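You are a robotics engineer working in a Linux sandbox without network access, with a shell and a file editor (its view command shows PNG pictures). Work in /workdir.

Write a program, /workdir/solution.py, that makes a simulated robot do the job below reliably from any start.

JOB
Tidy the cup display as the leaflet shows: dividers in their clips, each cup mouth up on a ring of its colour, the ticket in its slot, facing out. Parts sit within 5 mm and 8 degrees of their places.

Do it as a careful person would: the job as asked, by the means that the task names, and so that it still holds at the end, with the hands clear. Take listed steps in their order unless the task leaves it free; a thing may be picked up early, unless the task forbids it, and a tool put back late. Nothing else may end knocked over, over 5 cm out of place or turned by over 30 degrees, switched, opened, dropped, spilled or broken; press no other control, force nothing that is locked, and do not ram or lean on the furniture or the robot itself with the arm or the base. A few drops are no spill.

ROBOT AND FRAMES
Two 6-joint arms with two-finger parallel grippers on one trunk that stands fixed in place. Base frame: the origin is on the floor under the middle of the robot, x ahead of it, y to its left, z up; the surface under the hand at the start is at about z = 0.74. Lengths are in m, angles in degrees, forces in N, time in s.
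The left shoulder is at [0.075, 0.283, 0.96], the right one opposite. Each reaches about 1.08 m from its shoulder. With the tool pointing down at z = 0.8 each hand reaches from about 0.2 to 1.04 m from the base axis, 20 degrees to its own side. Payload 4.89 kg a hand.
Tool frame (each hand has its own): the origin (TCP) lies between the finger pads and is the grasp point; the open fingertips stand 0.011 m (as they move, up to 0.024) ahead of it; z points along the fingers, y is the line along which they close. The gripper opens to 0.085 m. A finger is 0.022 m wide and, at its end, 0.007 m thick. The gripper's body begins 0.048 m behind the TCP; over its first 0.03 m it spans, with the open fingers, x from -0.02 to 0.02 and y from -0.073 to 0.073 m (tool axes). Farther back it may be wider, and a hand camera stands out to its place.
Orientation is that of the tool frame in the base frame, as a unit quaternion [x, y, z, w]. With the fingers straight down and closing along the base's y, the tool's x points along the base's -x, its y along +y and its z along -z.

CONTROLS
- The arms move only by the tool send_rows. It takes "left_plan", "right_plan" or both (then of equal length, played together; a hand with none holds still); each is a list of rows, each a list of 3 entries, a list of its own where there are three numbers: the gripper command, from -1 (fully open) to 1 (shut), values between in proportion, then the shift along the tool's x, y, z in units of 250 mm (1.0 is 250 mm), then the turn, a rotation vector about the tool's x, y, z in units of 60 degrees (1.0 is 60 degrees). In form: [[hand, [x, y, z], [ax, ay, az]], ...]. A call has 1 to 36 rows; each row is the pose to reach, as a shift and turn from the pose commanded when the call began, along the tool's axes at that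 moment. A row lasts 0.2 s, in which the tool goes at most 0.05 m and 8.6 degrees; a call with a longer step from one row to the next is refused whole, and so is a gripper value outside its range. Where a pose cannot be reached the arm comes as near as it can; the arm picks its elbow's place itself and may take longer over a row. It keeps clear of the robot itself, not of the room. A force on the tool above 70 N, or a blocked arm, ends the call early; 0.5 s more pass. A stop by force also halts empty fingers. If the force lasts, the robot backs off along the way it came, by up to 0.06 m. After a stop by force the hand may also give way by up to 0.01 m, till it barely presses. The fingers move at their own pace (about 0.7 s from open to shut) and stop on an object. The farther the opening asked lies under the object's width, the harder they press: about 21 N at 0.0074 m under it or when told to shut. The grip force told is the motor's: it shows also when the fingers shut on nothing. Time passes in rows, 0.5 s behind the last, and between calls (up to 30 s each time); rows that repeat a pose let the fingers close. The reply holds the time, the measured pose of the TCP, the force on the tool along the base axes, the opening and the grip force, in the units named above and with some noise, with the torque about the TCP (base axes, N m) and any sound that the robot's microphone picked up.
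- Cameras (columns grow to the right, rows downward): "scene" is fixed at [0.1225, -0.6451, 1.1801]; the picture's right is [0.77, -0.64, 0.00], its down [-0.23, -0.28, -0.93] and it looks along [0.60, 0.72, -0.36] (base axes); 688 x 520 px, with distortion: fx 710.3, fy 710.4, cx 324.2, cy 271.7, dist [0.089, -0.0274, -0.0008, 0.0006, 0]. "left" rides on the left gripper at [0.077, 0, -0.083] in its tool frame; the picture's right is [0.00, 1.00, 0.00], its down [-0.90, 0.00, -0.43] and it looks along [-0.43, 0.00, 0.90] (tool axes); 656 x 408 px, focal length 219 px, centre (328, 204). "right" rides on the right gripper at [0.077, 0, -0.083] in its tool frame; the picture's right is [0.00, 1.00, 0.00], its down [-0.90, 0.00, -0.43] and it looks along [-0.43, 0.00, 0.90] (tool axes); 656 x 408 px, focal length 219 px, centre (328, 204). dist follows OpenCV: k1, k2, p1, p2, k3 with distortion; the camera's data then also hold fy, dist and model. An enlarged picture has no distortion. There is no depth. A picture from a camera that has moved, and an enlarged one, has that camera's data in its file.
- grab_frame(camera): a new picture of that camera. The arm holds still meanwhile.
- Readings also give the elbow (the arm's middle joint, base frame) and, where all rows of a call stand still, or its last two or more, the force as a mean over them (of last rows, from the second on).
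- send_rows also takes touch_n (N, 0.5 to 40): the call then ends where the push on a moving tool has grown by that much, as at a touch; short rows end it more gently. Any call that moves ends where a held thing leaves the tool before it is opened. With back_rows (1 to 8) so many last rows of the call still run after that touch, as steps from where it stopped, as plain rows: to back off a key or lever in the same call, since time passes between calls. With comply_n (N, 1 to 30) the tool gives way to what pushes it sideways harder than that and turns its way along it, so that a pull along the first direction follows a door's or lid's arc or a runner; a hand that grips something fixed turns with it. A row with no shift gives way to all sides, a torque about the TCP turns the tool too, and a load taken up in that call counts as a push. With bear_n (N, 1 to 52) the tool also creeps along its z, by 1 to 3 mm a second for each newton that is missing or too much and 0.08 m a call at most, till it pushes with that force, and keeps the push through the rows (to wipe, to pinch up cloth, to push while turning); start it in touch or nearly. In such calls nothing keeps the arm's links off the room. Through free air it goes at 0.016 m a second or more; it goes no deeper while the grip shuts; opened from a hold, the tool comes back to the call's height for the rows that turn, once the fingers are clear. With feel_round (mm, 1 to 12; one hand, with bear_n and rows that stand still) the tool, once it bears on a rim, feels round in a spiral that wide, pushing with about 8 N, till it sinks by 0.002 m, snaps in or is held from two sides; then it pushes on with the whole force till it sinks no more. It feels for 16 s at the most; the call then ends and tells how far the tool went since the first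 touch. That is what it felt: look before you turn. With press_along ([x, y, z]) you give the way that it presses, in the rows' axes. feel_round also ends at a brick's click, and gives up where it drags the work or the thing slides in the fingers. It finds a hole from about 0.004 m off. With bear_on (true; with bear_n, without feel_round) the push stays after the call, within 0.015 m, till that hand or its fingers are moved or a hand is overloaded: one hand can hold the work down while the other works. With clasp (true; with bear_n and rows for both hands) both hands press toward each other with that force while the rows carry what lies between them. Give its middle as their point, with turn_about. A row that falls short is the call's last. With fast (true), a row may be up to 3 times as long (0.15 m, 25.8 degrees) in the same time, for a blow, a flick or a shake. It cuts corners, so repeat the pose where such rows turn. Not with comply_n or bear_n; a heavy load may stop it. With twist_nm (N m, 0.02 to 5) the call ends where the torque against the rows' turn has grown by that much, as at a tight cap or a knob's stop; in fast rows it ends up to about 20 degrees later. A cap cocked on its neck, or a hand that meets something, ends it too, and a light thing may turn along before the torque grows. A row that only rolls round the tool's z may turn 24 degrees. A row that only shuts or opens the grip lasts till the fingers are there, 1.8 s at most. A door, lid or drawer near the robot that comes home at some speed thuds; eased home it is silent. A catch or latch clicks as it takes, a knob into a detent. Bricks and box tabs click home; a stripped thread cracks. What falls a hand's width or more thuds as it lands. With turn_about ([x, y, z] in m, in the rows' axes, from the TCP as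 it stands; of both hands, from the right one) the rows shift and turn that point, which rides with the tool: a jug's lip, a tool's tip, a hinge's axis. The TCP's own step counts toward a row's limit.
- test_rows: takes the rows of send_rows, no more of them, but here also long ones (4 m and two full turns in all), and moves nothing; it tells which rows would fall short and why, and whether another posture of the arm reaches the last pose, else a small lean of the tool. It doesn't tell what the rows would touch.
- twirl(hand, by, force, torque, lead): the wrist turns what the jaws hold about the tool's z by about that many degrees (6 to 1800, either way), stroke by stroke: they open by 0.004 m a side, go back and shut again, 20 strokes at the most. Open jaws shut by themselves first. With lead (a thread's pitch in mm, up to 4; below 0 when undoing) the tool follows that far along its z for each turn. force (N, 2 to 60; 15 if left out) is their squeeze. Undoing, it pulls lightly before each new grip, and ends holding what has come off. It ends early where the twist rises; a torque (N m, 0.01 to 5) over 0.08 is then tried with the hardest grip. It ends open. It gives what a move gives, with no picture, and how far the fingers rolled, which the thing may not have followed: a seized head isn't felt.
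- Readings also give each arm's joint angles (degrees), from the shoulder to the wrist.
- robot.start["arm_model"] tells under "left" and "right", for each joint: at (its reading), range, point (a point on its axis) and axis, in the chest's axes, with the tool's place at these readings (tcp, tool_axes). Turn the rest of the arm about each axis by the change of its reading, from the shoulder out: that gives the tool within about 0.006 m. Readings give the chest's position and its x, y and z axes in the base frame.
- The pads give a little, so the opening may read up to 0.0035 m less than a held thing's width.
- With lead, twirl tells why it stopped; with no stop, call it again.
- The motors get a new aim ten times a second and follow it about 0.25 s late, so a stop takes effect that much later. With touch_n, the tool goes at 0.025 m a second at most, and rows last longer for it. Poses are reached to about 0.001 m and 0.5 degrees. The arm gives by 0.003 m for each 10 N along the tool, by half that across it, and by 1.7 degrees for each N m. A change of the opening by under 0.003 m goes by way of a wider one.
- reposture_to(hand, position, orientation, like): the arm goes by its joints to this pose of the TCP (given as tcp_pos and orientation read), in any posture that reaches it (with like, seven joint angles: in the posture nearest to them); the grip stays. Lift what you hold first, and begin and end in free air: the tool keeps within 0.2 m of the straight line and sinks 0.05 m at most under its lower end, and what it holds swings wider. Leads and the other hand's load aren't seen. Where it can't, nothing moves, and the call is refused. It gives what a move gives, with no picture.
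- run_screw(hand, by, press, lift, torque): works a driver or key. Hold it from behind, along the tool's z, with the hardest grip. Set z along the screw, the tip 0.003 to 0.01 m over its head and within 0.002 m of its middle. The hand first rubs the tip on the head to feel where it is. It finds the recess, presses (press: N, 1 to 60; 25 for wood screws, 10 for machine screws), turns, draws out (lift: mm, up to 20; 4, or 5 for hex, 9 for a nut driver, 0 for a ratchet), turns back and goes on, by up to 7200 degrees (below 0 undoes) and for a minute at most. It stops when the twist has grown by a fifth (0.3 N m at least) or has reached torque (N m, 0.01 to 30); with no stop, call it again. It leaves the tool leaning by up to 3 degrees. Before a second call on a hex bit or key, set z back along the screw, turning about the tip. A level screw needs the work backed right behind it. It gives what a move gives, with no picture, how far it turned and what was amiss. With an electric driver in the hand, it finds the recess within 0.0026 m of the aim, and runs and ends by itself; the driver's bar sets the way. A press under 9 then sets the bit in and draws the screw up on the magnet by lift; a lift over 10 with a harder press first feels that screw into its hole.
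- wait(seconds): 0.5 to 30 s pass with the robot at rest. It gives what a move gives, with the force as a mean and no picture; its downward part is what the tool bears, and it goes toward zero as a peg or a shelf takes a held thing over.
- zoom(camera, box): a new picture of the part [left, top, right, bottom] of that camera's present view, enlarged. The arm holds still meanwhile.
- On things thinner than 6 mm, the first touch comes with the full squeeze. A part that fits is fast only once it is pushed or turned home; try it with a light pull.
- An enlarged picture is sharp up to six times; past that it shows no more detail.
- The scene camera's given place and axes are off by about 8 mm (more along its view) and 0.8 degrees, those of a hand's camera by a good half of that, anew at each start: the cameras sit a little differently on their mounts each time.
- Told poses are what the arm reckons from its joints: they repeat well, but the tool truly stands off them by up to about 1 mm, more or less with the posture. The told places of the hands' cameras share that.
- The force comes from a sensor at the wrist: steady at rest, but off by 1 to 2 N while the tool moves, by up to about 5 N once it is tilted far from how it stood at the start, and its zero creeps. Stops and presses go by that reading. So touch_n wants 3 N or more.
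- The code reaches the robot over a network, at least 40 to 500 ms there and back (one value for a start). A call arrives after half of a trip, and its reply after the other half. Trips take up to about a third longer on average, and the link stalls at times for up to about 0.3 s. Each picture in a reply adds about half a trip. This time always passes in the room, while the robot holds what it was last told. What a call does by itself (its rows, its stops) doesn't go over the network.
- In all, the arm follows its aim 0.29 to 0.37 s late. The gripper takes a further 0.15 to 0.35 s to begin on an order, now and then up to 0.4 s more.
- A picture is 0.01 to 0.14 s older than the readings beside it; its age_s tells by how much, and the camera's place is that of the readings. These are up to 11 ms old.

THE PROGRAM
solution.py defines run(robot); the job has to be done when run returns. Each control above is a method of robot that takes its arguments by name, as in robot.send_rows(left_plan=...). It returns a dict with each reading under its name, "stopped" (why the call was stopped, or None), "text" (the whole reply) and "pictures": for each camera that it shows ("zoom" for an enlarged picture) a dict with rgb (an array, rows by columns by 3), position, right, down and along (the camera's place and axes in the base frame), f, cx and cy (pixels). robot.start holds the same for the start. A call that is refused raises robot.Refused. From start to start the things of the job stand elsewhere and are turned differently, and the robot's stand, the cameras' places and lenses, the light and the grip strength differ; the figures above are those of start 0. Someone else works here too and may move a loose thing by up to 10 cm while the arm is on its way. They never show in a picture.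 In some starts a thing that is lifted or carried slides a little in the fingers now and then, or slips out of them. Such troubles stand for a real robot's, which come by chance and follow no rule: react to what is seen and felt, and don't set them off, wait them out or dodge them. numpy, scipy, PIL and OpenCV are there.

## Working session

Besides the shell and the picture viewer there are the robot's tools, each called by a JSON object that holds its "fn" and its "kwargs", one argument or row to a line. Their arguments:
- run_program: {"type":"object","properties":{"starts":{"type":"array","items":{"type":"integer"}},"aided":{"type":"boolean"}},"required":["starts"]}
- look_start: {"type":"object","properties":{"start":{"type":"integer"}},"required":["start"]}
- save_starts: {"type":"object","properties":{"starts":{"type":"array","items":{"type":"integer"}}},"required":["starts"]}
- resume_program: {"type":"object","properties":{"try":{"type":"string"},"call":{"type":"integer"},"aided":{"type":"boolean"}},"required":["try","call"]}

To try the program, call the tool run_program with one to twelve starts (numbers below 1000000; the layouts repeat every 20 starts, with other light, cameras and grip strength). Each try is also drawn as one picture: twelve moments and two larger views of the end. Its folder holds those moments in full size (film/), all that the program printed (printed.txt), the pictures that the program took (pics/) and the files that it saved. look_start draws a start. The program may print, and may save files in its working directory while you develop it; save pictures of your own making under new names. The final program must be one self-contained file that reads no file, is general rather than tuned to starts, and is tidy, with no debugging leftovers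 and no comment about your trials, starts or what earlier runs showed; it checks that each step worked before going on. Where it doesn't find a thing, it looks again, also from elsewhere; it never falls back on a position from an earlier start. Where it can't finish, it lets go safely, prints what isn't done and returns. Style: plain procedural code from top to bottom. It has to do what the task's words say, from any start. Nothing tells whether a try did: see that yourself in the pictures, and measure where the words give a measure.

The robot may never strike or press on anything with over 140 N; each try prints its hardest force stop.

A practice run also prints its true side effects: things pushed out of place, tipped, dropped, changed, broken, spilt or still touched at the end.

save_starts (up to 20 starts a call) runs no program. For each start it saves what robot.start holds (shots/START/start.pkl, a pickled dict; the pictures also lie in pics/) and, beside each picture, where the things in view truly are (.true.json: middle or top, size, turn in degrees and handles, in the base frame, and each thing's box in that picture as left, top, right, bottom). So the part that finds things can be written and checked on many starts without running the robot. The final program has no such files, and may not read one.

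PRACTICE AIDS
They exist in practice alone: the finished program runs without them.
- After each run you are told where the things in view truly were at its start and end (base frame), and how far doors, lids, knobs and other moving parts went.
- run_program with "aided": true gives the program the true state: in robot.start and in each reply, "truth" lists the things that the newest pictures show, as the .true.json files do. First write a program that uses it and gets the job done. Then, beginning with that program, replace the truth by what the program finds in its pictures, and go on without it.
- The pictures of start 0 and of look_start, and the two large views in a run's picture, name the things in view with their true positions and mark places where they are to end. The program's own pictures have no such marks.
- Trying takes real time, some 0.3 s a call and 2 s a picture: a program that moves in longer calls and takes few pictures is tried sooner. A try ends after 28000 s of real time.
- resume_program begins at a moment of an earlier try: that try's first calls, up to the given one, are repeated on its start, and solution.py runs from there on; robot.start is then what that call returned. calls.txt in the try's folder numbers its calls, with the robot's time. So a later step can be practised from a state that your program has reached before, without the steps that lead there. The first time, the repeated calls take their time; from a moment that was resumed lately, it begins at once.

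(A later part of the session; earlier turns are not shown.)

```bash
cd /workdir; cat src/p3_plan.py
```

```text
# ---------------------------------------------------------------- getting about

def solids(*left_out):
    """All that the robot has to keep clear of."""
    things = [thing for thing in S.things if not any(thing is other for other in left_out)]
    table = solid_box(np.eye(4), [0.1, -2, 0], [2, 2, S.table])
    return [table] + S.fixed + S.racks + (shelf_solids() if S.shelf else []) + [solid_of(thing) for thing in things]


def route(hand, goal, vias, winding, load, obstacles):
    """A path over the vias that keeps just high enough, with its cost. None if there is none."""
    start, end = tool_values(tool(hand)), tool_values(goal)
    end[5] = start[5] + wrapped(end[5] - start[5]) + 360 * winding
    corners = np.array([start[:2], *vias, end[:2]])
    marks = np.r_[0, np.cumsum(length(np.diff(corners, axis=0)) + 1e-6)]
    count = int(max(marks[-1] / 0.025, length((end - start)[3:]) / 7)) + 2
    values = np.linspace(start, end, count)
    for axis in (0, 1):
        values[:, axis] = np.interp(np.linspace(0, marks[-1], count), marks, corners[:, axis])
    poses = tool_pose(values)
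    if abs(np.diff(posture(hand, poses)[0][:, 5])).max() > 90:
        return None
    lifts = np.arange(0, 0.34, 0.015)
    ladder = raised(poses[:, None], lifts)
    balls = robot_balls(hand, ladder, max(opening(hand), S.width[hand]))
    if load is not None:
        balls = np.concatenate([balls, placed(ladder, load)], -2)
    blocked = clearance(balls, obstacles, 0.02) < 0.016
    if blocked[:, -1].any():
        return None
    needed = (blocked * (lifts + 0.015)).max(1)
    tops = ndimage.maximum_filter1d(needed, 3)
    order = np.arange(count)
    tops = (tops - 0.02 * abs(order[:, None] - order)).max(1)
    poses = raised(poses, tops)
    if not reaches(hand, poses, -4)[1:].all() or gap_between_arms(hand, poses[1:]).min() < 0.01:
        return None
    return count * 0.025 + tops.sum() * 0.4, poses


def best_route(hand, goal, load=None, left_out=()):
    obstacles = solids(*left_out)
    middle = (tool(hand)[:2, 3] + goal[:2, 3]) / 2
    detours = [[middle + offset] for offset in ([-0.12, 0], [-0.24, 0], [0, 0.15], [0, -0.15], [0.12, 0])]
    best = None
    for vias in [[]] + detours:
        for winding in (0, 1, -1):
            found = route(hand, goal, vias, winding, load, obstacles)
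            if found and (best is None or found[0] < best[0]):
                best = found
        if best and best[1][:, 2, 3].max() < max(tool(hand)[2, 3], goal[2, 3]) + 0.1:
            break
    if best is None:
        raise Trouble(f"the {hand} hand has no free way")
    return best[1]


def travel(hand, goal):
    """Takes the empty hand over all that stands in between to the goal."""
    path = best_route(hand, goal)
    if path[0][2, 3] > tool(hand)[2, 3] + 0.002:
        move(hand, path[0])
    move(hand, *path[1:], path[-1], goal, step=0.045)


def park(hand):
    spot = tool_pose([0.42, 0.5 * SIDE[hand], S.table + 0.27, 0, 0, 0])
    if length(tool(hand)[:3, 3] - spot[:3, 3]) > 0.02:
        travel(hand, spot)


def roomy(hand, poses, left_out=()):
    """Which poses the hand can go to with room to spare."""
    good = reaches(hand, poses, 3) & (gap_between_arms(hand, poses) > 0.03)
    return good & (clearance(robot_balls(hand, poses, S.width[hand]), solids(*left_out)) > 0.02)


def viewpoints(hand, target, distances):
    """The free poses whose camera has the target clear of the fingers, and from which side each sees it."""
    spin, lean_x, lean_y, aside, distance = grid(np.arange(-180, 180, 30), [-22, 0, 22], [-25, 0, 22],
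                                                 [-0.8, -0.4, 0, 0.4, 0.8], distances).reshape(-1, 5).T
    sight = unit(np.c_[np.full_like(aside, -0.14), aside, np.ones_like(aside)])
    poses = shift(target) @ about("z", spin) @ TOOL_DOWN @ about("x", lean_x) @ about("y", lean_y)
    poses = poses @ shift(-CAMERA[:3, 3] - sight * distance[:, None])
    poses = poses[roomy(hand, poses)]
    return poses, unit((poses @ CAMERA)[:, :3, 3] - target)


def look_at(hand, target, sides, distance=0.24):
    """A view of the target from as near to one of the sides as the hand can get."""
    poses, seen_from = viewpoints(hand, target, [distance, 1.25 * distance])
    if not len(poses):
        raise Trouble(f"the {hand} hand can't get a view")
    astray = np.degrees(np.arccos(np.clip(seen_from @ unit(np.array(sides, float)).T, -1, 1))).min(1)
    rolls = abs(posture(hand, poses)[0][:, 5] - posture(hand, tool(hand))[0][5])
    cost = astray + 0.1 * rolls + 0.15 * tilt(poses @ TOOL_DOWN) + 60 * length((poses @ CAMERA)[:, :3, 3] - target)
    travel(hand, poses[cost.argmin()])
    return look(hand)


# ---------------------------------------------------------------- choosing grasps

def rim_grips():
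    """Ways to pinch a cup's wall at the rim, one finger inside. Even the hardest squeeze does no harm there."""
    grips, depth = [], 0.021
    for lean, flip in product((0, -10, 10, -20, 20), (0, 180)):
        sin, cos = np.sin(np.radians(lean)), np.cos(np.radians(lean))
        span = FINGER_WIDTH / 2 * (1 / cos + cos) + depth * abs(sin)
        inward = (span ** 2 / (8 * CUP_RIM) + 0.0024) / 2
        aside = (depth - FINGER_WIDTH / 2 * abs(sin) / cos) * sin / 2
        wall = shift([0, cup_radius(CUP_HALF) - inward, CUP_HALF]) @ about("x", -CUP_SLOPE) @ TOOL_DOWN
        pose = wall @ shift([-aside, 0, 0]) @ about("y", lean) @ shift((depth - finger_tip(0)) * UP) @ about("z", flip)
        grips.append(SimpleNamespace(pose=pose, cost=abs(lean) * 0.1, open=0.02, shut=0.0))
    return grips


def body_grips(leans):
    """Ways to hold a cup gently across its body, with the tool leaning so far from its mouth."""
    grips = []
    for (depth, gap, cost), lean in product(((0.013, 0.067, 0), (0.008, 0.059, 2)), (*leans, *np.negative(leans))):
        width = 2 * cup_radius(0.002 + FINGER_WIDTH / 2 / np.sin(np.radians(abs(lean))))
        pose = shift(0.002 * UP) @ TOOL_DOWN @ about("y", lean) @ shift((depth - finger_tip(width)) * UP)
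        grips.append(SimpleNamespace(pose=pose, cost=cost + abs(abs(lean) - 60) * 0.03, open=gap, shut=width - CUP_GIVE))
    return grips


def plate_grips(kind):
    height, width = {"divider": (0.035, 0.022), "ticket": (0.027, 0.014)}[kind]
    leans = {"divider": (0, -10, 10, -20, 20, -28, 28), "ticket": (0, -10, 10, -20, 20)}[kind]
    return [SimpleNamespace(pose=shift(height * UP) @ TOOL_DOWN @ about("y", lean), cost=abs(lean) * 0.08, open=width, shut=0.0)
            for lean in leans]


def ease(hand, poses, width, obstacles):
    """How good each pose is to come down to and go up from; -inf where that can't be done."""
    scores = np.full(len(poses), -np.inf)
    good = np.flatnonzero(reaches(hand, poses) & reaches(hand, raised(poses, 0.07)))
    balls = robot_balls(hand, raised(poses[good, None], np.array([0, 0.015, 0.035, 0.06])), width)
    gaps = clearance(balls, obstacles[1:], 0.012).min(1)
    above = (balls[..., 2] - balls[..., 3]).min((1, 2)) > S.table + 0.004
    strain = sum(~reaches(hand, raised(poses[good], 0.07), spare) for spare in (5, 12))
    scores[good] = np.where(above & (gaps > 0.0015), 2.5 * np.log(np.maximum(gaps, 1e-4) / 0.012) - 0.6 * strain, -np.inf)
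    return scores


def roll_of(hand, poses):
    return posture(hand, poses)[0][..., 5]


def best_transfer(thing, grips, goals, costs=0, hands=tuple(SIDE)):
    """The best hand, grip and goal to take the thing to one of the goal poses. None if there is none."""
    obstacles = solids(thing)
    spins = np.arange(0, 360, 10) if thing.kind == "cup" and abs(thing.pose[2, 2]) > 0.95 else np.array([0, 180])
    best = None
    for hand, grip in product(hands, grips):
        holds = about("z", spins) @ grip.pose
        picks = ease(hand, thing.pose @ holds, grip.open, obstacles)
        if picks.max() == -np.inf or (best and picks.max() - grip.cost < best.score):
            continue
        if thing.kind == "ticket":
            puts = np.array([ease(hand, goals @ hold, grip.open, obstacles) for hold in holds])
            rolls = roll_of(hand, goals @ holds[:, None])
        else:
            puts, rolls = ease(hand, goals @ grip.pose, grip.open, obstacles), roll_of(hand, goals @ grip.pose)
        turns = abs(roll_of(hand, thing.pose @ holds)[:, None] - rolls)
        scores = picks[:, None] + puts - costs - grip.cost - 0.006 * turns - 0.002 * abs(rolls)
        pick, put = np.unravel_index(scores.argmax(), scores.shape)
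        if scores.max() > (best.score if best else -np.inf):
            best = SimpleNamespace(score=scores.max(), thing=thing, hand=hand, grip=grip, hold=holds[pick], goal=goals[put])
    return best


def spun(poses, step):
    """The poses turned every way about the vertical through each."""
    poses = np.reshape(poses, (-1, 1, 4, 4))
    spots = shift(poses[..., :3, 3])
    return (spots @ about("z", np.arange(0, 360, step)) @ inverse(spots) @ poses).reshape(-1, 4, 4)


def free_spots(cup, hands, goal):
    """Spots on the table with room all round that the hands reach, and what each costs in way."""
    spots = grid(np.arange(*S.area[0], 0.025), np.arange(*S.area[1], 0.025), [S.table + CUP_HALF]).reshape(-1, 3)
    room = np.min([distance_to(solid, spots) for solid in solids(cup)[1:]], axis=0)
    way = length(spots - cup.pose[:3, 3]) + 0.6 * length(spots - goal[:3, 3])
    costs = 6 * way + 40 * np.maximum(0.1 - room, 0)
    handy = np.any([reaches(hand, raised(shift(spots) @ TOOL_DOWN, 0.1), 10) for hand in hands], axis=0)
    costs[(room < 0.055) | ~handy] = np.inf
    chosen = []
    for index in np.argsort(costs):
        if costs[index] < np.inf and len(chosen) < 10 and (length(spots[chosen] - spots[index]) > 0.07).all():
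            chosen.append(index)
    return shift(spots[chosen] * [1, 1, 0]), costs[chosen]


def ease_of_any(hands, goals, grips, cup):
    obstacles = solids(cup)
    return np.max([ease(hand, goals @ grip.pose, grip.open, obstacles) for hand, grip in product(hands, grips)], axis=0)


def plan_cup(cup, goal):
    """The next move of a cup: onto its ring, else upright onto a free spot, else lying onto one."""
    top = rim_grips()
    upright = cup.pose[2, 2] > 0.95
    plan = best_transfer(cup, top, spun(goal, 10)) if upright else None
    if plan:
        plan.final = True
        return plan
    hands = [hand for hand in SIDE if ease_of_any([hand], spun(goal, 10), top, cup).max() > -np.inf]
    spots, costs = free_spots(cup, hands, goal)
    if not len(spots):
        return None
    standing, _, lying = (spun(spots @ rest, 30) for rest in resting_poses(S.table)[:3])
    costs = np.repeat(costs, 12)
    leans = [lean for lean in (60, 53, 67, 46, 74, 82, 90, 100, 112, 124, 136) if abs(lean - tilt(cup.pose)) < 65]
    grips = top if upright else body_grips(leans)
    plan = best_transfer(cup, grips, standing, costs + 4)
    if not plan and not upright:
        plan = best_transfer(cup, grips, lying, costs + 12 - ease_of_any(SIDE, lying, body_grips([46]), cup))
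    if plan:
        plan.final = False
    return plan
```

```bash
cd /workdir; cat src/p4_job.py
```

```text
# ---------------------------------------------------------------- taking stock

def name_of(thing):
    return f"{thing.colour} cup" if thing.kind == "cup" else thing.kind


def things_like(model):
    return [thing for thing in S.things if name_of(thing) == name_of(model)]


def hiding(thing):
    """What may stand between a camera and the thing."""
    return shelf_solids() + S.racks + [solid_of(other) for other in S.things if other is not thing]


def round_of_views(hand, poses):
    park(OTHER[hand])
    views = []
    for pose in poses[roomy(hand, poses)]:
        travel(hand, pose)
        views.append(look(hand))
    return views


def shelf_views(hand):
    """Views of the shelf that differ much in where the camera is and how it is turned."""
    park(OTHER[hand])
    poses, sides = viewpoints(hand, S.shelf.pose[:3, 3], [0.29])
    spins = np.array([tool_values(pose)[5] for pose in poses])
    handy = (abs(spins) < 95) & (sides[:, 2] > 0.75)
    if handy.sum() < 5:
        raise Trouble(f"the {hand} hand can't get a view of the shelf")
    poses, spins = poses[handy], spins[handy]
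    traits = np.c_[poses[:, :3, :3].reshape(-1, 9), 2 * sides[handy]]
    chosen = [sides[handy, 2].argmax()]
    while len(chosen) < 5:
        chosen.append(length(traits[:, None] - traits[chosen]).min(1).argmax())
    return round_of_views(hand, poses[sorted(chosen, key=lambda index: spins[index])])


def table_views(hand, again=False):
    """Views of the hand's side of the table; again takes them from other places."""
    x, y = S.shelf.pose[:2, 3]
    spots = [(-0.22, 0.1, 0.22, 0), (-0.2, 0.3, 0.22, 0), (0, 0.36, 0.22, 0), (0, 0.1, 0.22, 0), (0.18, 0.3, 0.33, 0)]
    if again:
        spots = [(-0.3, 0.02, 0.25, 0), (-0.1, 0.03, 0.2, 0), (0.03, 0.2, 0.2, 60), (-0.15, 0.45, 0.28, 60), (0.1, 0.45, 0.33, 0)]
    values = [[np.clip(x + ahead, 0.36, 0.83), y + aside * SIDE[hand], S.table + up, 0, 0, spin * SIDE[hand]]
              for ahead, aside, up, spin in spots]
    return round_of_views(hand, tool_pose(values))


def find_shelf():
    """Seeks the shelf in the first pictures, then from other places above the table."""
    views = [view_of(hand, S.robot.start["pictures"][hand]) for hand in SIDE]
    spots = [(x, y) for y in (0, 0.2, -0.2) for x in (0.66, 0.52, 0.78)]
    while True:
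        found = [shelf for shelf in map(search_shelf, views) if shelf]
        if found:
            S.shelf = max(found, key=lambda shelf: shelf.likeness)
            face_shelf(views)
            return
        if not spots:
            raise Trouble("the shelf is nowhere to be seen")
        x, y = spots.pop(0)
        views = round_of_views("left" if y >= 0 else "right", tool_pose([[x, y, S.table + 0.32, 0, 0, 0]]))


def follow_shelf(views):
    """Keeps the shelf's pose up to date by the rings that show. False if they are not where they were."""
    covers = shelf_solids() + [solid_of(thing) for thing in S.things]
    shelf = fit(S.shelf, views, [0.01, 0.01, 0, 0, 0, 2], covers, reaches=(0.004, 0.002))
    if shelf.expected < 60:
        return True
    change = length(carried(shelf.pose, RINGS) - carried(S.shelf.pose, RINGS)).max()
    if shelf.seen > 0.6 and change > 0.002:
        S.shelf = shelf
    return shelf.seen > 0.45


def refit(thing, views):
    """The thing as the views show it near where it was, or None."""
    if thing.kind == "cup":
        found = settle_cup(thing, views, hiding(thing))
    else:
        found = fit(thing, views, [0.005, 0.005, 0.001, 2, 0.5, 2], hiding(thing), reaches=(0.006, 0.004, 0.0025))
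    return found if found.seen > 0.5 else None


def take_stock(views):
    """Brings the list of things up to date. Returns whether all of them were found."""
    if not follow_shelf(views):
        found = [shelf for shelf in map(search_shelf, views) if shelf]
        if found:
            S.shelf = fit(max(found, key=lambda shelf: shelf.likeness), views, [0.01, 0.01, 0, 0, 0, 3])
            face_shelf(views)
    refits = [(thing, refit(thing, views)) for thing in S.things]
    S.things = [thing for thing, found in refits if found]
    for thing, found in refits:
        if found:
            thing.pose = found.pose
    for kind, count, share in (("divider", 2, 0.7), ("ticket", 1, 0.3)):
        known = [thing for thing in S.things if thing.kind == kind]
        for plate in search_plates(kind, views) if len(known) < count else []:
            apart = all(length(plate.pose[:2, 3] - thing.pose[:2, 3]) > 0.02 for thing in S.things)
            if len(known) < count and plate.seen > share and apart:
                known.append(plate)
                S.things.append(plate)
                S.racks += rack_under(plate)
    for colour in CUP_COLOURS:
        wanted = S.ring_colours.count(colour) - sum(name_of(thing) == colour + " cup" for thing in S.things)
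        if wanted > 0:
            S.things += search_cups(colour, views, wanted, S.things)
    return len(S.things) == len(RINGS) + 3


def look_round(views=()):
    """Takes stock, and where something is missing looks again from elsewhere."""
    views = list(views) or [view for hand in SIDE for view in table_views(hand)]
    if not take_stock(views):
        take_stock(views + [view for hand in SIDE for view in table_views(hand, again=True)])


def leaning_wall(foot, left, right):
    return solid_box(foot, [-0.002, right, 0], [0.3, left, LEAFLET_LENGTH])


def mark_off(leaflet):
    """Bounds the work by the leaflet and by the parts; whatever lies to either side is to be passed over."""
    spots = np.array([thing.pose[:3, 3] for thing in S.things] + list(carried(S.shelf.pose, 2 * RINGS)))
    low, high = spots.min(0) - 0.07, spots.max(0) + 0.07
    S.area = [(max(low[0] - 0.05, 0.33), leaflet[0, 3]), (low[1] + 0.15, high[1] - 0.05)]
    y = leaflet[1, 3]
    S.fixed = [leaning_wall(leaflet, LEAFLET_WIDTH / 2 + 0.008, -LEAFLET_WIDTH / 2 - 0.008),
               leaning_wall(leaflet, 2, high[1] + 0.04 - y), leaning_wall(leaflet, low[1] - y, -2),
               solid_box(np.eye(4), [0.4, high[1] + 0.04, 0], [2, 2, S.table + 0.13]),
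               solid_box(np.eye(4), [0.4, -2, 0], [2, low[1], S.table + 0.13])]


def get_to_know():
    """Finds the shelf, sets the cameras true by it, and finds the leaflet and the parts."""
    S.fixed = [solid_box(np.eye(4), [0.2, -2, 0], [2, 2, S.table + 0.11])]
    find_shelf()
    S.fixed.append(leaning_wall(shift([S.shelf.pose[0, 3] + 0.13, 0, S.table]) @ about("y", 20), 2, -2))
    close, wide = [], []
    for hand in SIDE:
        close += shelf_views(hand)
        wide += table_views(hand)
    if calibrate(close) > 0.8:
        raise Trouble("the pictures of the shelf don't agree")
    face_shelf(close)
    S.ring_colours = ring_colours(close)
    leaflet = find_leaflet(close + wide)
    look_round(close + wide)
    mark_off(leaflet)


# ---------------------------------------------------------------- where things belong

def places():
    """The places on the shelf in the leaflet's order, step by step."""
    rise = PLATE_HALF["divider"][2]
    clips = [SimpleNamespace(kind="divider", spot=shift([0, y, rise])) for y in (CLIP_Y, -CLIP_Y)]
    rings = [SimpleNamespace(kind="cup", colour=colour, spot=shift(ring + CUP_HALF * UP)) for ring, colour in zip(RINGS, S.ring_colours)]
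    slot = SimpleNamespace(kind="ticket", spot=shift([SLOT_X, 0, PLATE_HALF["ticket"][2]]) @ about("z", 90))
    return [clips, rings[:3], rings[3:6], rings[6:], [slot]]


def sits(thing, place):
    """Whether the thing is at the place, with room for what the cameras can't tell."""
    if name_of(thing) != name_of(place):
        return False
    off = inverse(S.shelf.pose @ place.spot) @ thing.pose
    if thing.kind == "cup":
        return length(off[:3, 3]) < 0.003 and tilt(off) < 5
    facing = abs(off[1, 1]) if thing.kind == "divider" else off[1, 1]
    return (abs(off[:3, 3]) < [0.0035, 0.005, 0.003]).all() and abs(off[2, 0]) < 0.05 and facing > np.cos(np.radians(7.5))


def open_places():
    """For each step, the places that are still to be filled."""
    return [[place for place in step if not any(sits(thing, place) for thing in S.things)] for step in places()]


def spare_things(place):
    """The things that could fill the place; one that is nearly there already goes before all others."""
    spare = [thing for thing in things_like(place) if not any(sits(thing, other) for step in places() for other in step)]
    goal = (S.shelf.pose @ place.spot)[:3, 3]
    return [thing for thing in spare if length(thing.pose[:3, 3] - goal) < 0.03] or spare


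# ---------------------------------------------------------------- picking and placing

def check_scene(view, *left_out):
    """Raises Trouble if something that should show in the view is not there."""
    for thing in S.things:
        if all(thing is not other for other in left_out) and thing.kind == "cup":
            found = fit(thing, [view], np.zeros(6), hiding(thing), reaches=(0.003,))
            near = length(thing.pose[:3, 3] - camera(view)[:3, 3]) < 0.3
            if near and found.expected > 25 and found.seen < 0.2:
                raise Trouble(f"a {name_of(thing)} is not where it was")


def take(plan):
    """Goes to the thing, looks at it once more, grips it and lifts it a little."""
    thing, hand = plan.thing, plan.hand
    park(OTHER[hand])
    S.width[hand] = plan.grip.open
    travel(hand, raised(thing.pose @ plan.hold, 0.06))
    view = look(hand)
    if thing.kind == "cup":
        found = fit_cup(thing, [view], hiding(thing))
    else:
        found = fit(thing, [view], [0, 0.004, 0, 0, 0, 1], hiding(thing), reaches=(0.005, 0.0025), frame=thing.pose)
    if found.seen < 0.5 or length(found.pose[:3, 3] - thing.pose[:3, 3]) > 0.005:
        raise Trouble(f"the {name_of(thing)} is not where it was")
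    check_scene(view, thing)
    thing.pose = found.pose
    pick = thing.pose @ plan.hold
    move(hand, raised(pick, 0.05))
    move(hand, pick, touch_n=6)
    set_fingers(hand, plan.grip.shut)
    if not gripping(plan):
        raise Trouble(f"the fingers found no {name_of(thing)}")
    plan.hold = inverse(thing.pose) @ tool(hand)
    if thing.kind != "cup":
        plan.hold = between_pads(plan.hold)
    S.holding = plan
    bear(plan, [raised(tool(hand), 0.02)], 0.01)


def between_pads(hold):
    """The hold on a plate, with the plate brought flat into the plane between the pads."""
    flip = about("z", 0 if hold[1, 1] > 0 else 180)
    hold = flip @ hold
    lean = np.degrees(np.arctan2(-hold[0, 2], -hold[2, 2]))
    return flip @ shift(hold[:3, 3] * [1, 0, 1]) @ about("y", lean) @ TOOL_DOWN


def gripping(plan):
    """Whether the fingers stand apart as on the thing. A gently held cup can only be told by sight."""
    return plan.grip.shut > 0 or 0.0008 < opening(plan.hand) < 0.012


def bear(plan, path, step):
    """Moves with the load. Returns False if the move ended at a loss of touch though the load is still there."""
    stopped = follow(plan.hand, path, step)
    if stopped and "left the tool" not in stopped:
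        raise Trouble(f"a move with the {name_of(plan.thing)} ended early ({stopped})")
    if stopped:
        see_held(plan)
    return not stopped


def see_held(plan, helper_view=None):
    """Finds how the thing lies in the fingers by now. Returns the hand's view."""
    thing, hand = plan.thing, plan.hand
    view = look(hand)
    squash = np.diag([1, 0.94 if plan.grip.shut else 1, 1, 1])
    thing.pose = tool(hand) @ squash @ inverse(plan.hold)
    views, play = [view, helper_view] if helper_view else [view], [0.004, 0, 0.006, 0, 4, 0]
    found = fit(thing, views, play, hiding(thing), reaches=(0.014, 0.008, 0.004, 0.0025), frame=tool(hand))
    if not gripping(plan) or (plan.grip.shut and found.seen < 0.3):
        raise Trouble(f"the {name_of(thing)} has left the fingers")
    if found.seen > 0.6 and (helper_view or (thing.kind == "cup" and not plan.grip.shut and found.expected > 35)):
        plan.hold = inverse(found.pose) @ tool(hand)
    thing.pose = tool(hand) @ inverse(plan.hold)
    return view


def put_pose(plan):
    """The tool pose that brings the thing to its goal as it now lies in the fingers."""
    thing, hand = plan.thing, plan.hand
    if thing.kind != "cup":
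        return plan.goal @ plan.hold
    goals = spun(plan.goal, 5)
    if plan.goal[2, 2] < 0.95:
        goals = np.concatenate([goals, goals @ about("z", 180)])
    poses = goals @ plan.hold
    scores = ease(hand, poses, plan.grip.open, solids(thing))
    scores -= 0.04 * length(rotation_of(inverse(plan.put) @ poses))
    if scores.max() == -np.inf:
        raise Trouble(f"the {name_of(thing)} can't be set down as it lies in the fingers")
    return poses[scores.argmax()]


def carry(plan):
    """Brings what is held to just above its goal."""
    for _ in range(4):
        plan.put = put_pose(plan)
        load = placed(inverse(plan.hold), thing_balls(plan.thing))
        path = best_route(plan.hand, raised(plan.put, 0.018), load, [plan.thing])
        if bear(plan, path[:1], 0.025) and bear(plan, [*path[1:], path[-1]], 0.03):
            return
    raise Trouble(f"the fingers keep losing touch with the {name_of(plan.thing)}")


def let_go(plan):
    """Opens the fingers, draws the hand up and looks at what it left."""
    thing, hand = plan.thing, plan.hand
    thing.pose = tool(hand) @ inverse(plan.hold)
    S.holding = None
    set_fingers(hand, plan.grip.open)
    move(hand, raised(tool(hand), 0.06), step=0.015)
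    return look(hand)


def move_cup(plan):
    cup, hand = plan.thing, plan.hand
    plan.put = plan.goal @ plan.grip.pose
    take(plan)
    see_held(plan)
    carry(plan)
    for _ in range(4):
        view = see_held(plan)
        if plan.final and not follow_shelf([view]):
            raise Trouble("the shelf is not where it was")
        check_scene(view, cup)
        plan.put = put_pose(plan)
        height = tool(hand)[2, 3] - plan.put[2, 3]
        off = inverse(raised(plan.put, height)) @ tool(hand)
        if length(off[:3, 3]) > 0.012 or length(rotation_of(off)) > 12:
            carry(plan)
            continue
        arrived = bear(plan, [raised(plan.put, max(height, 0.012))] * 2 + [raised(plan.put, 0.012)], 0.015)
        if arrived and height < 0.025:
            break
    follow(hand, [raised(plan.put, -0.0003)], touch_n=6)
    view = let_go(plan)
    cup.pose = plan.goal
    found = fit_cup(cup, [view], hiding(cup))
    if found.seen < 0.5:
        raise Trouble(f"the {name_of(cup)} did not stay as it was set down")
    cup.pose = found.pose


def face_views(hand, plate):
    """Views of both faces of a plate."""
    park(OTHER[hand])
    return [look_at(hand, plate.pose[:3, 3], [0.6 * side * plate.pose[:3, 1] + 0.8 * UP], 0.22) for side in (1, -1)]


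def read_ticket(ticket):
    """Looks at both faces and turns the ticket's frame so that its y points out of the printed one."""
    hand = "left" if ticket.pose[1, 3] > 0 else "right"
    views = face_views(hand, ticket)
    found = refit(ticket, views)
    if not found:
        raise Trouble("the ticket is not where it was")
    face = grid(np.linspace(-0.027, 0.027, 28), [0], np.linspace(-0.006, 0.016, 12)).reshape(-1, 3)
    plain = [plan_map(view, view.shows["red"], carried(found.pose, face + [0, 0.002 * side, 0]))[0].mean() for view, side in zip(views, (1, -1))]
    if abs(plain[0] - plain[1]) < 0.1:
        raise Trouble("the ticket's print can't be made out")
    ticket.pose = found.pose @ about("z", 0 if plain[0] < plain[1] else 180)


def move_plate(plan):
    """Carries a divider or the ticket over its place and lowers it in while the other hand watches."""
    plate, hand, helper = plan.thing, plan.hand, OTHER[plan.hand]
    take(plan)
    flip = max((0, 180), key=lambda angle: np.trace(inverse(about("z", angle) @ plan.grip.pose) @ plan.hold))
    if plate.kind == "divider":
        plan.goal = plan.goal @ about("z", flip)
    carry(plan)
    plate.pose = tool(hand) @ inverse(plan.hold)
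    sides = [0.75 * side * plate.pose[:3, 1] + 0.66 * UP for side in ((1,) if plate.kind == "ticket" else (1, -1))]
    side_view = look_at(helper, plate.pose[:3, 3], sides)
    lip = 0.04 if plate.kind == "divider" else SLOT_DEPTH
    aside = 0.0
    for along in (0, 0, 0.0012, -0.0012, 0.0024, -0.0024, 0.0036, -0.0036):
        for _ in range(3):
            view = see_held(plan, side_view)
            if not follow_shelf([view, side_view]):
                raise Trouble("the shelf is not where it was")
            put = plan.goal @ shift([along, aside, 0]) @ plan.hold
            off = inverse(raised(put, lip + 0.006)) @ tool(hand)
            move(hand, raised(put, max(tool(hand)[2, 3] - put[2, 3], lip + 0.006)), raised(put, lip + 0.006), step=0.015)
            side_view = look(helper)
            if length(off[:3, 3]) < 0.003:
                break
        calm = wrist_force(hand)
        follow(hand, [raised(put, -0.003)], touch_n=7)
        push = (wrist_force(hand) - calm) @ plan.goal[:3, 1]
        note("   insert", along, aside, "left", round(tool(hand)[2, 3] - put[2, 3], 4), wrist_force(hand) - calm)
        if tool(hand)[2, 3] - put[2, 3] < 0.002:
            break
        aside += np.clip(push * 0.0002, -0.0008, 0.0008)
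        move(hand, raised(put, lip + 0.006), step=0.015)
        side_view = look(helper)
    else:
        raise Trouble(f"the {plate.kind} does not go in")
    view = let_go(plan)
    found = refit(plate, [view, look(helper)])
    if not found:
        raise Trouble(f"the {plate.kind} did not stay in")
    plate.pose = found.pose


def fill_one(step):
    """Makes the next move toward filling one of the step's places."""
    for place in step:
        goal, spare = S.shelf.pose @ place.spot, spare_things(place)
        if place.kind == "cup":
            plans = [plan_cup(cup, goal) for cup in [cup for cup in spare if cup.pose[2, 2] > 0.95]]
            plans = plans if any(plans) else [plan_cup(cup, goal) for cup in spare]
        else:
            for ticket in spare if place.kind == "ticket" else []:
                read_ticket(ticket)
            goals = goal @ about("z", [0] if place.kind == "ticket" else [0, 180])
            plans = [best_transfer(plate, plate_grips(place.kind), goals) for plate in spare]
        if any(plans):
            plan = max(filter(None, plans), key=lambda plan: plan.score)
            return move_cup(plan) if place.kind == "cup" else move_plate(plan)
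    raise Trouble(f"no way was found to bring a {name_of(step[0])} to its place")


def get_clear():
    """Sets down what is still held and lifts both hands."""
    plan = S.holding
    if plan and gripping(plan):
        follow(plan.hand, [raised(tool(plan.hand), -0.15)], touch_n=5)
    S.holding = None
    for hand in SIDE:
        if tool(hand)[2, 3] < S.table + 0.2:
            set_fingers(hand, min(OPEN, opening(hand) + 0.014))
            follow(hand, [raised(tool(hand), S.table + 0.2 - tool(hand)[2, 3])], step=0.02)


def inspect_shelf():
    """Looks the finished shelf over."""
    hand = "left" if S.shelf.pose[1, 3] > 0 else "right"
    park(OTHER[hand])
    sides = [UP] + [S.shelf.pose[:3, :3] @ side for side in ([-0.6, 0.3, 0.8], [-0.6, -0.3, 0.8])]
    views = [look_at(hand, S.shelf.pose[:3, 3] + 0.04 * UP, [side]) for side in sides]
    if not take_stock(views):
        look_round()


def tidy():
    get_to_know()
    troubles = 0
    for _ in range(60):
        try:
            if not any(open_places()):
                inspect_shelf()
            steps = [step for step in open_places() if step]
            if not steps:
                return
            fill_one(steps[0])
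        except Trouble as trouble:
            troubles += 1
            if troubles > 12:
                raise
            print(f"Looking round again: {trouble}.")
            get_clear()
            look_round()


def begin(robot):
    S.robot, S.reading = robot, robot.start
    S.width = {hand: OPEN for hand in SIDE}
    S.mount = {hand: np.eye(4) for hand in SIDE}
    S.white, S.table, S.shelf, S.ring_colours, S.holding = {}, 0.74, None, [], None
    S.things, S.fixed, S.racks = [], [], []


def run(robot):
    begin(robot)
    try:
        tidy()
    except (Trouble, robot.Refused) as trouble:
        print(f"Giving up: {trouble}.")
        get_clear()
    for hand in SIDE:
        park(hand)
    left = [name_of(place) for step in open_places() for place in step]
    print("Not done: " + ", ".join(left) if left else "The display is tidy.")
```

```bash
cd /workdir; cat dev/wrap.py; echo -------; cat dev/run_full.py; echo -------; cat dev/off.py; echo ------; cat tools/n.sh tools/build.sh; ls runs | tail -20
```

```text
# ---- dev only
import pickle, time, traceback
np.set_printoptions(precision=4, suppress=True, linewidth=200)
LOG = []
TRUTH = {}
NOTES = open('notes.txt', 'w', buffering=1)
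def note(*a):
    print(f"[c{S.robot.calls} v{len(LOG)-1} t{S.reading['time']:.0f}]", *a, file=NOTES)
_view_of = view_of
def view_of(hand, picture):
    LOG.append(dict(hand=hand, pic={k: v for k, v in picture.items() if k != 'rgb'}, png=cv2.imencode('.png', picture['rgb'])[1],
                    reading={k: v for k, v in S.reading.items() if k not in ('pictures', 'arm_model', 'truth', 'text')},
                    truth=TRUTH.get('last'), mount=dict(S.mount), stage=getattr(S, 'stage', ''),
                    state=pickle.dumps({k: v for k, v in vars(S).items() if k not in ('robot', 'reading')})))
    v = _view_of(hand, picture); v.index = len(LOG) - 1
    return v
def _things(r):
    t = r.get('truth')
    return t['things'] if isinstance(t, dict) else t
class Spy:
    def __init__(self, robot):
        self.robot, self.start, self.Refused, self.calls = robot, robot.start, robot.Refused, 0
        TRUTH['last'] = _things(robot.start)
    def __getattr__(self, name):
        def call(**kw):
            r = getattr(self.robot, name)(**kw); self.calls += 1
            if r.get('truth') and name != 'send_rows': TRUTH['last'] = _things(r)
            if name == 'send_rows':
                extra = [l for l in r['text'].split('\n') if l and not l.startswith(('time:', 'left_', 'right_', 'chest', 'left joints', 'right joints', 'truth'))]
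                if extra or r['stopped']: note("   !!", r['stopped'], [e[:160] for e in extra])
            return r
        return call
def dump():
    pickle.dump(LOG, open('log.pkl', 'wb'))
def vs_truth(thing, pose=None):
    pose = thing.pose if pose is None else pose
    key = {'cup': getattr(thing, 'colour', '') + ' paper cup', 'divider': 'shelf divider', 'ticket': 'cup price ticket'}[thing.kind]
    ts = [t for t in TRUTH.get('last') or [] if t['name'] == key]
    own = f"at {np.round(pose[:3,3]*1000,1)} tilt {tilt(pose):.1f}"
    if not ts: return own
    t = min(ts, key=lambda t: length(np.array(t['centre']) - pose[:3, 3]))
    return own + f" | err {np.round((pose[:3,3]-t['centre'])*1000,1)} true tilt {t['tilt']} yaw {t['yaw']}"
S.stage = ''
-------
def _spy(name, before=None, after=None):
    f = globals()[name]
    def g(*a, **k):
        S.stage = name
        if before: before(*a, **k)
        r = f(*a, **k)
        if after: after(r, *a, **k)
        return r
    globals()[name] = g
_spy('take', lambda p: note('== TAKE', name_of(p.thing), p.hand, f"lean {tilt(p.grip.pose @ TOOL_DOWN):.0f} final {getattr(p,'final',1)} goal {np.round(p.goal[:3,3],3)} tilt {tilt(p.goal):.0f} score {p.score:.1f}", vs_truth(p.thing)),
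     lambda r, p: note('   gripped', opening(p.hand), squeeze(p.hand)))
_spy('see_held', None, lambda r, p, *a: note('   held', opening(p.hand), squeeze(p.hand), vs_truth(p.thing)))
_spy('let_go', lambda p: note('   letgo', opening(p.hand), squeeze(p.hand), wrist_force(p.hand), np.round(((tool(p.hand) @ inverse(p.hold))[:3,3]-p.goal[:3,3])*1000,1)))
_spy('move_cup', None, lambda r, p: note('   done', vs_truth(p.thing), np.round((p.thing.pose[:3,3]-p.goal[:3,3])*1000,1)))
_spy('move_plate', None, lambda r, p: note('   done', vs_truth(p.thing), np.round((inverse(p.goal) @ p.thing.pose)[:3,3]*1000,1)))
_spy('take_stock', None, lambda r, v: note('STOCK', r, len(S.things), [(name_of(t), np.round(t.pose[:3,3],3).tolist(), round(float(tilt(t.pose)))) for t in S.things]))
_spy('calibrate', None, lambda r, v: note('calib', r, S.shelf.pose[:3,3], heading(S.shelf.pose[:3,0])))
_spy('get_clear', lambda: note('TROUBLE', traceback.format_exc(limit=-2)[-500:].replace('\n', ' | ')))
_spy('shelf_views'); _spy('table_views'); _spy('read_ticket'); _spy('inspect_shelf')
_fit = fit
def fit(thing, views, *a, **k):
    r = _fit(thing, views, *a, **k)
    if len(views) <= 2 and S.stage not in ('take_stock', 'shelf_views') and (thing.kind != 'cup' or np.any(a[0])) and hasattr(S.robot, 'calls'):
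        note(f"      fit {thing.kind} seen {r.seen:.2f}/{r.expected} moved {np.round((r.pose[:3,3]-thing.pose[:3,3])*1000,1)} {length(rotation_of(inverse(thing.pose) @ r.pose)):.1f}")
    return r
_run = run
def run(robot):
    t0 = time.time()
    try:
        _run(Spy(robot))
    except Exception:
        traceback.print_exc()
    print('sim', S.reading['time'], 'real', round(time.time() - t0), 'calls', S.robot.calls, 'views', len(LOG))
    dump()
-------
import sys,pickle,json,time,glob
sys.path.insert(0,'/workdir/src')
import all as A
from all import *
np.set_printoptions(precision=3,suppress=True,linewidth=190)
_L={}
def log(run):
    if run not in _L:_L[run]=pickle.load(open(f'/workdir/runs/{run}/log.pkl','rb'))
    return _L[run]
def at(run,i,state=True):
    """view i of a run, with the program's state as it was then"""
    L=log(run);e=L[i]
    if not hasattr(S,'robot'):begin(SimpleNamespace(start=L[0]['reading']))
    if state:vars(S).update(pickle.loads(e['state']))
    S.reading=e['reading']
    v=view_of(e['hand'],dict(e['pic'],rgb=cv2.imdecode(e['png'],1)));v.e=e;v.stage=e['stage'];v.index=i
    return v
def load(run,upto=None,mounts=False):
    L=log(run)[:upto]
    begin(SimpleNamespace(start=L[0]['reading']));V=[]
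    for e in L:
        S.reading=e['reading'];v=view_of(e['hand'],dict(e['pic'],rgb=cv2.imdecode(e['png'],1)));v.e=e;v.stage=e['stage'];V.append(v)
    if mounts:S.mount=L[-1]['mount']
    return V
def truths(V):
    return list({(t['name'],tuple(t['centre'])):t for v in V for t in v.e['truth'] or []}.values())
def calibrated(run):
    V=load(run);near=[v for v in V if v.stage=='shelf']
    S.shelf=next(s for s in map(search_shelf,near) if s);calibrate(near);face_shelf(near)
    return [v for v in V if v.stage]
def image(v):return cv2.imdecode(v.e['png'],1)[:,:,::-1].copy()
def draw(v,things,solids=(),scale=1):
    im=cv2.resize(image(v),None,fx=scale,fy=scale,interpolation=cv2.INTER_CUBIC)
    for t in things:
        pts,pl,there=find_edges(v,t,0.0025,solids);ok=there&(abs(edge_misses(v,t.pose,pts,pl))<2)
        for uv,o in zip(project(v,carried(t.pose,pts))[0],ok):cv2.circle(im,tuple(((uv+.5)*scale).astype(int).tolist()),2,(0,255,255) if o else (255,0,255),-1)
    return im
def sheet(ims,cols,name):
    ims=list(ims)
    while len(ims)%cols:ims.append(np.zeros_like(ims[0]))
    cv2.imwrite(f'/workdir/view/{name}.png',np.vstack([np.hstack(ims[i:i+cols]) for i in range(0,len(ims),cols)]))
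def label(im,text):
    im=im.copy();cv2.putText(im,str(text),(4,18),0,0.6,(0,0,255),2);return im
------
#!/bin/bash
# n.sh run -> tidy notes
sed 's/Traceback.*Trouble: //; s/; the commanded pose.*//; s/stopped in row/R/; s/the force on the tool changed by as much as was asked/touch/; s/  */ /g; s/true tilt/tt/' /workdir/runs/$1/notes.txt | grep -v "fit shelf" | cut -c1-${2:-165}
#!/bin/bash
# build.sh [extra files] -> solution.py
cd /workdir; cat src/p1_core.py src/p2_vision.py src/p3_plan.py src/p4_job.py > src/all.py; cat src/all.py "$@" > solution.py; python3 -m py_compile solution.py && wc -l solution.py
008_start18
008_start19
008_start4
008_start5
009_start0
009_start1
009_start3
010_start0
010_start1
010_start3
011_start1
011_start3
012_start1
012_start3
013_start0
013_start1
013_start2
013_start3
013_start4
013_start8
```

```bash
cd /workdir; for s in 0 3; do echo "=== $s"; tools/n.sh 013_start$s 150 | grep -v STOCK | grep -n -B7 -A1 "TROUBLE\|crack" | cut -c1-170 | head -90; done
```

```text
=== 0
25-[c85 v37 t193] == TAKE green cup left lean 6 final True goal [0.757 0.087 0.784] tilt 0 score -0.1 at [889. 310.2 771.6] tilt 0.0 | err [-0. 0.2 0.6] 
26-[c88 v38 t203] fit cup seen 0.79/63 moved [-0.4 -0.4 0. ] 0.0
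27-[c92 v38 t211] gripped 0.0043 18.5
28-[c93 v39 t211] fit cup seen 0.85/41 moved [-0.8 0.9 2.9] 1.1
29-[c93 v39 t211] held 0.0043 18.5 at [887.8 310.5 794.2] tilt 1.2 | err [-1.2 0.5 3.2] tt 1 yaw 9.0
30-[c95 v39 t213] !! R 15 (left hand): the held thing left the tool
31-[c96 v40 t216] fit cup seen 0.17/42 moved [-2.3 4.3 5.6] 2.5
32:[c96 v40 t216] TROUBLE the green cup has left the fingers | 
33-[c142 v60 t325] == TAKE green cup left lean 6 final True goal [0.757 0.087 0.784] tilt 0 score -0.0 at [742.8 227.6 771.6] tilt 0.0 | err [-0.2 -0.4 0
--
173-[c339 v117 t708] == TAKE blue cup left lean 53 final False goal [0.658 0.365 0.772] tilt 0 score -6.0 at [658.2 346.2 765.1] tilt 83.0 | err [0.2 0.2 
174-[c341 v118 t714] fit cup seen 0.78/36 moved [-0.2 0.3 0. ] 0.5
175-[c344 v118 t719] !! R 2 (left hand): the held thing left the tool
176-[c345 v118 t724] gripped 0.0493 0.1
177-[c346 v119 t724] fit cup seen 0.78/36 moved [ -0. 7.8 -18.8] 0.7
178-[c346 v119 t724] held 0.0493 0.1 at [657.6 346.6 784.7] tilt 82.9 | err [-0.4 -7.4 19.7] tt 83 yaw -179.0
179-[c349 v120 t730] fit cup seen 0.12/26 moved [-1. -1.7 -3.1] 3.7
180:[c349 v120 t730] TROUBLE the blue cup has left the fingers | 
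181-[c350 v120 t730] !! R 1 (left hand): touch
182-[c373 v130 t782] == TAKE green cup left lean 6 final True goal [0.757 0.087 0.784] tilt 0 score -2.5 at [759.3 88.5 783.6] tilt 0.0 | err [ 0.3 -0.5 0
183-[c376 v131 t798] fit cup seen 0.43/60 moved [-0.4 0.2 0. ] 0.0
184:[c376 v131 t798] TROUBLE the green cup is not where it was | 
185-[c399 v141 t848] == TAKE green cup left lean 6 final True goal [0.623 0.092 0.784] tilt 0 score -0.0 at [625.6 93.3 783.6] tilt 0.0 | err [-0.4 -0.7 0
=== 3
160-[c271 v90 t571] fit cup seen 0.69/39 moved [ 0.3 -0.1 -0.1] 0.3
161-[c271 v90 t571] held 0.0048 37.4 at [546.3 30.4 831.7] tilt 0.2 | err [ 0.3 -0.6 1.7] tt 1 yaw -70.0
162-[c273 v91 t574] fit cup seen 0.61/38 moved [-0.3 0.1 0.1] 0.3
163-[c273 v91 t574] held 0.0048 38.3 at [547.7 30.2 795.9] tilt 0.1 | err [-0.3 -0.8 0.9] tt 1 yaw -71.0
164-[c275 v91 t576] !! R 1 (left hand): touch
165-[c275 v91 t578] letgo 0.0048 37.1 [0. 0.3 0.2] [-1. -0.2 1.2]
166-[c278 v92 t582] fit cup seen 0.44/63 moved [-1. 0.4 0. ] 0.0
167:[c278 v92 t582] TROUBLE the green cup did not stay as it was set down | 
168-[c301 v102 t632] == TAKE blue cup left lean 60 final False goal [0.607 0.29 0.772] tilt 0 score -5.7 at [613.6 297.2 765.2] tilt 83.0 | err [-0.4 0.2 
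```

```bash
cd /workdir; tools/n.sh 013_start3 170 | grep -v STOCK | grep "TAKE\|gripped\|!!\|TROUBLE\|done" | grep -v touch | cut -c1-190; ls runs/013_start3; cat runs/013_start3/printed.txt
```

```text
[c42 v21 t100] == TAKE divider right lean 0 final 1 goal [0.612 0.077 0.797] tilt 0 score -0.3 at [ 665.1 -299.8 791.2] tilt 0.2 | err [0.1 0.2 0.2] tt 0 yaw 0.0
[c48 v22 t130] gripped 0.0029 35.5
[c63 v29 t155] done at [612.8 75.9 796.3] tilt 0.7 | err [-0.2 -0.1 -0.7] tt 0 yaw 3.0 [ 0.3 -0.9 -0.9]
[c63 v29 t155] == TAKE divider right lean 0 final 1 goal [ 0.623 -0.144 0.797] tilt 0 score -0.1 at [ 665.4 -345.1 790.9] tilt 0.4 | err [ 0.4 -0.1 -0.1] tt 0 yaw 0.0
[c70 v30 t174] gripped 0.0029 35.2
[c85 v37 t198] done at [ 623.6 -142.3 796.9] tilt 1.6 | err [-0.4 -0.3 -0.1] tt 2 yaw 3.0 [ 0.6 1.6 -0.4]
[c85 v37 t198] == TAKE green cup right lean 6 final True goal [0.681 0.037 0.784] tilt 0 score -0.1 at [642. 160.2 771.7] tilt 0.0 | err [-0. 0.2 0.7] tt 0 yaw -52.0
[c92 v38 t218] gripped 0.0048 38.1
[c103 v42 t235] done at [683.2 37.8 783.7] tilt 0.0 | err [ 0.2 -0.2 0.7] tt 0 yaw -71.0 [1.8 1.3 0. ]
[c103 v42 t235] == TAKE blue cup right lean 6 final True goal [ 0.688 -0.097 0.784] tilt 0 score -0.1 at [ 656.9 -219.6 771.7] tilt 0.0 | err [-0.1 0.4 0.7] tt 0 yaw -20.
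[c109 v43 t248] gripped 0.0048 37.8
[c120 v47 t265] done at [690.3 -96.4 783.7] tilt 0.0 | err [-0.7 -0.4 0.7] tt 0 yaw -9.0 [2.4 0.9 0. ]
[c120 v47 t265] == TAKE orange cup left lean 6 final True goal [ 0.685 -0.03 0.784] tilt 0 score -0.0 at [496.4 389.6 771.7] tilt 0.0 | err [0.4 0.6 0.7] tt 0 yaw 15.0
[c127 v48 t282] gripped 0.0048 37.9
[c138 v52 t302] done at [686.4 -31.1 783.7] tilt 0.0 | err [-0.6 0.9 0.7] tt 0 yaw -24.0 [ 1.7 -0.7 0. ]
[c138 v52 t302] == TAKE green cup left lean 53 final False goal [0.807 0.315 0.772] tilt 0 score -6.4 at [828.3 274.6 765.2] tilt 83.0 | err [-0.7 -0.4 0.2] tt 83 yaw -10
[c143 v53 t313] !! R 2 (left hand): the held thing left the tool
[c144 v53 t317] gripped 0.0484 0.5
[c155 v57 t336] done at [808.8 316.3 771.7] tilt 0.0 | err [0.8 0.3 0.7] tt 0 yaw 178.0 [1.4 1.6 0. ]
[c155 v57 t336] == TAKE green cup left lean 6 final True goal [0.614 0.033 0.784] tilt 0 score -0.0 at [808.8 316.3 771.7] tilt 0.0 | err [0.8 0.3 0.7] tt 0 yaw 178.0
[c161 v58 t351] gripped 0.0048 38.0
[c172 v62 t369] done at [615.3 32.6 783.7] tilt 0.0 | err [ 1.3 -0.4 0.7] tt 0 yaw 152.0 [ 0.8 -0.7 0. ]
[c172 v62 t369] == TAKE blue cup left lean 60 final False goal [0.507 0.19 0.772] tilt 0 score -5.5 at [511.4 151.3 765.2] tilt 83.0 | err [-0.6 0.3 0.2] tt 83 yaw -87.0
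[c178 v63 t383] gripped 0.0476 2.5
[c189 v67 t399] done at [506.8 190.8 771.7] tilt 0.0 | err [-0.2 0.8 0.7] tt 0 yaw -90.0 [-0.6 1.2 0. ]
[c189 v67 t399] == TAKE blue cup right lean 6 final True goal [ 0.621 -0.101 0.784] tilt 0 score -0.0 at [506.8 190.8 771.7] tilt 0.0 | err [-0.2 0.8 0.7] tt 0 yaw -90.0
[c196 v68 t419] gripped 0.0048 37.6
[c207 v72 t437] done at [ 621.6 -100.9 783.7] tilt 0.0 | err [-0.4 0.1 0.7] tt 0 yaw -118.0 [ 0.6 -0.4 0. ]
[c207 v72 t437] == TAKE orange cup left lean 60 final False goal [0.707 0.19 0.772] tilt 0 score -6.0 at [735.3 159.4 765.2] tilt 83.0 | err [ 0.3 -0.6 0.2] tt 83 yaw 2.0
[c213 v73 t455] !! R 2 (left hand): the held thing left the tool
[c214 v73 t459] gripped 0.048 0.4
[c225 v77 t475] done at [707.5 189.3 771.7] tilt 0.0 | err [-0.5 0.3 0.7] tt 0 yaw -30.0 [ 0.1 -0.3 0. ]
[c225 v77 t475] == TAKE orange cup left lean 6 final True goal [ 0.618 -0.034 0.784] tilt 0 score -0.0 at [707.5 189.3 771.7] tilt 0.0 | err [-0.5 0.3 0.7] tt 0 yaw -30.0
[c231 v78 t490] gripped 0.0048 38.3
[c242 v82 t507] done at [620.3 -33.9 783.7] tilt 0.0 | err [ 0.3 -0.9 0.7] tt 0 yaw -53.0 [ 2.6 -0.3 0. ]
[c242 v82 t507] == TAKE green cup right lean 67 final False goal [ 0.432 -0.26 0.772] tilt 0 score -7.4 at [ 552.4 -231. 765.2] tilt 83.0 | err [ 0.4 -0. 0.2] tt 83 yaw -
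[c248 v83 t524] !! R 2 (right hand): the held thing left the tool
[c249 v83 t528] gripped 0.0476 1.3
[c260 v87 t544] done at [ 431.4 -260.3 771.7] tilt 0.0 | err [ 0.4 -0.3 0.7] tt 0 yaw -90.0 [-1.1 0. 0. ]
[c260 v87 t544] == TAKE green cup left lean 6 final True goal [0.548 0.03 0.784] tilt 0 score -0.0 at [ 431.4 -260.3 771.7] tilt 0.0 | err [ 0.4 -0.3 0.7] tt 0 yaw -90.0
[c267 v88 t564] gripped 0.0048 37.6
[c278 v92 t582] TROUBLE the green cup did not stay as it was set down | 
[c301 v102 t632] == TAKE blue cup left lean 60 final False goal [0.607 0.29 0.772] tilt 0 score -5.7 at [613.6 297.2 765.2] tilt 83.0 | err [-0.4 0.2 0.2] tt 83 yaw -129.
[c307 v103 t652] !! R 2 (left hand): the held thing left the tool
[c308 v103 t656] gripped 0.0476 1.1
[c319 v107 t671] done at [607.6 291.4 771.7] tilt 0.0 | err [0.6 0.4 0.7] tt 0 yaw -120.0 [0.2 1.8 0. ]
[c319 v107 t671] == TAKE blue cup left lean 6 final True goal [ 0.554 -0.104 0.784] tilt 0 score -0.0 at [607.6 291.4 771.7] tilt 0.0 | err [0.6 0.4 0.7] tt 0 yaw -120.0
[c325 v108 t684] gripped 0.0048 38.3
[c336 v112 t704] done at [ 553. -102.4 783.7] tilt 0.0 | err [0. 0.6 0.7] tt 0 yaw -156.0 [-1. 1.4 0. ]
[c336 v112 t704] == TAKE orange cup right lean 60 final False goal [ 0.432 -0.26 0.765] tilt 83 score -14.9 at [ 752.6 -221.4 765.2] tilt 83.0 | err [-0.4 -0.4 0.2] tt 83
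[c343 v113 t725] gripped 0.048 1.8
[c352 v116 t739] done at [ 432. -260. 765.2] tilt 83.0 | err [-0. -0. 0.2] tt 83 yaw 90.0 [-0.4 0.3 0. ]
[c352 v116 t739] == TAKE orange cup left lean 53 final False goal [ 0.432 -0.26 0.772] tilt 0 score -5.5 at [ 432. -260. 765.2] tilt 83.0 | err [-0. -0. 0.2] tt 83 yaw 90
[c359 v117 t760] gripped 0.0464 3.2
[c370 v121 t776] done at [ 432.3 -260.6 771.7] tilt 0.0 | err [0.3 1.4 0.7] tt 0 yaw 31.0 [-0.2 -0.2 0. ]
[c370 v121 t776] == TAKE orange cup left lean 6 final True goal [ 0.551 -0.037 0.784] tilt 0 score -0.1 at [ 432.3 -260.6 771.7] tilt 0.0 | err [0.3 1.4 0.7] tt 0 yaw 31.
[c376 v122 t789] gripped 0.0044 37.9
[c387 v126 t806] done at [553.4 -37.9 783.7] tilt 0.0 | err [0.4 0.1 0.7] tt 0 yaw 55.0 [ 2.6 -1. 0. ]
[c392 v128 t822] == TAKE ticket right lean 0 final 1 goal [ 0.496 -0.039 0.773] tilt 0 score -5.3 at [ 645.1 -389.8 766.1] tilt 1.6 | err [ 0.1 0.2 -0.9] tt 0 yaw -180.0
[c398 v129 t836] gripped 0.004 36.8
[c413 v136 t860] done at [495.3 -38.9 773. ] tilt 0.2 | err [ 0.3 0.1 -0. ] tt 0 yaw -87.0 [ 0.6 0.6 -0.2]
calls.txt
film
film.png
log.pkl
notes.txt
pics
printed.txt
solution.py
Looking round again: the green cup did not stay as it was set down.
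The display is tidy.
sim 882.9 real 1110 calls 421 views 140
```

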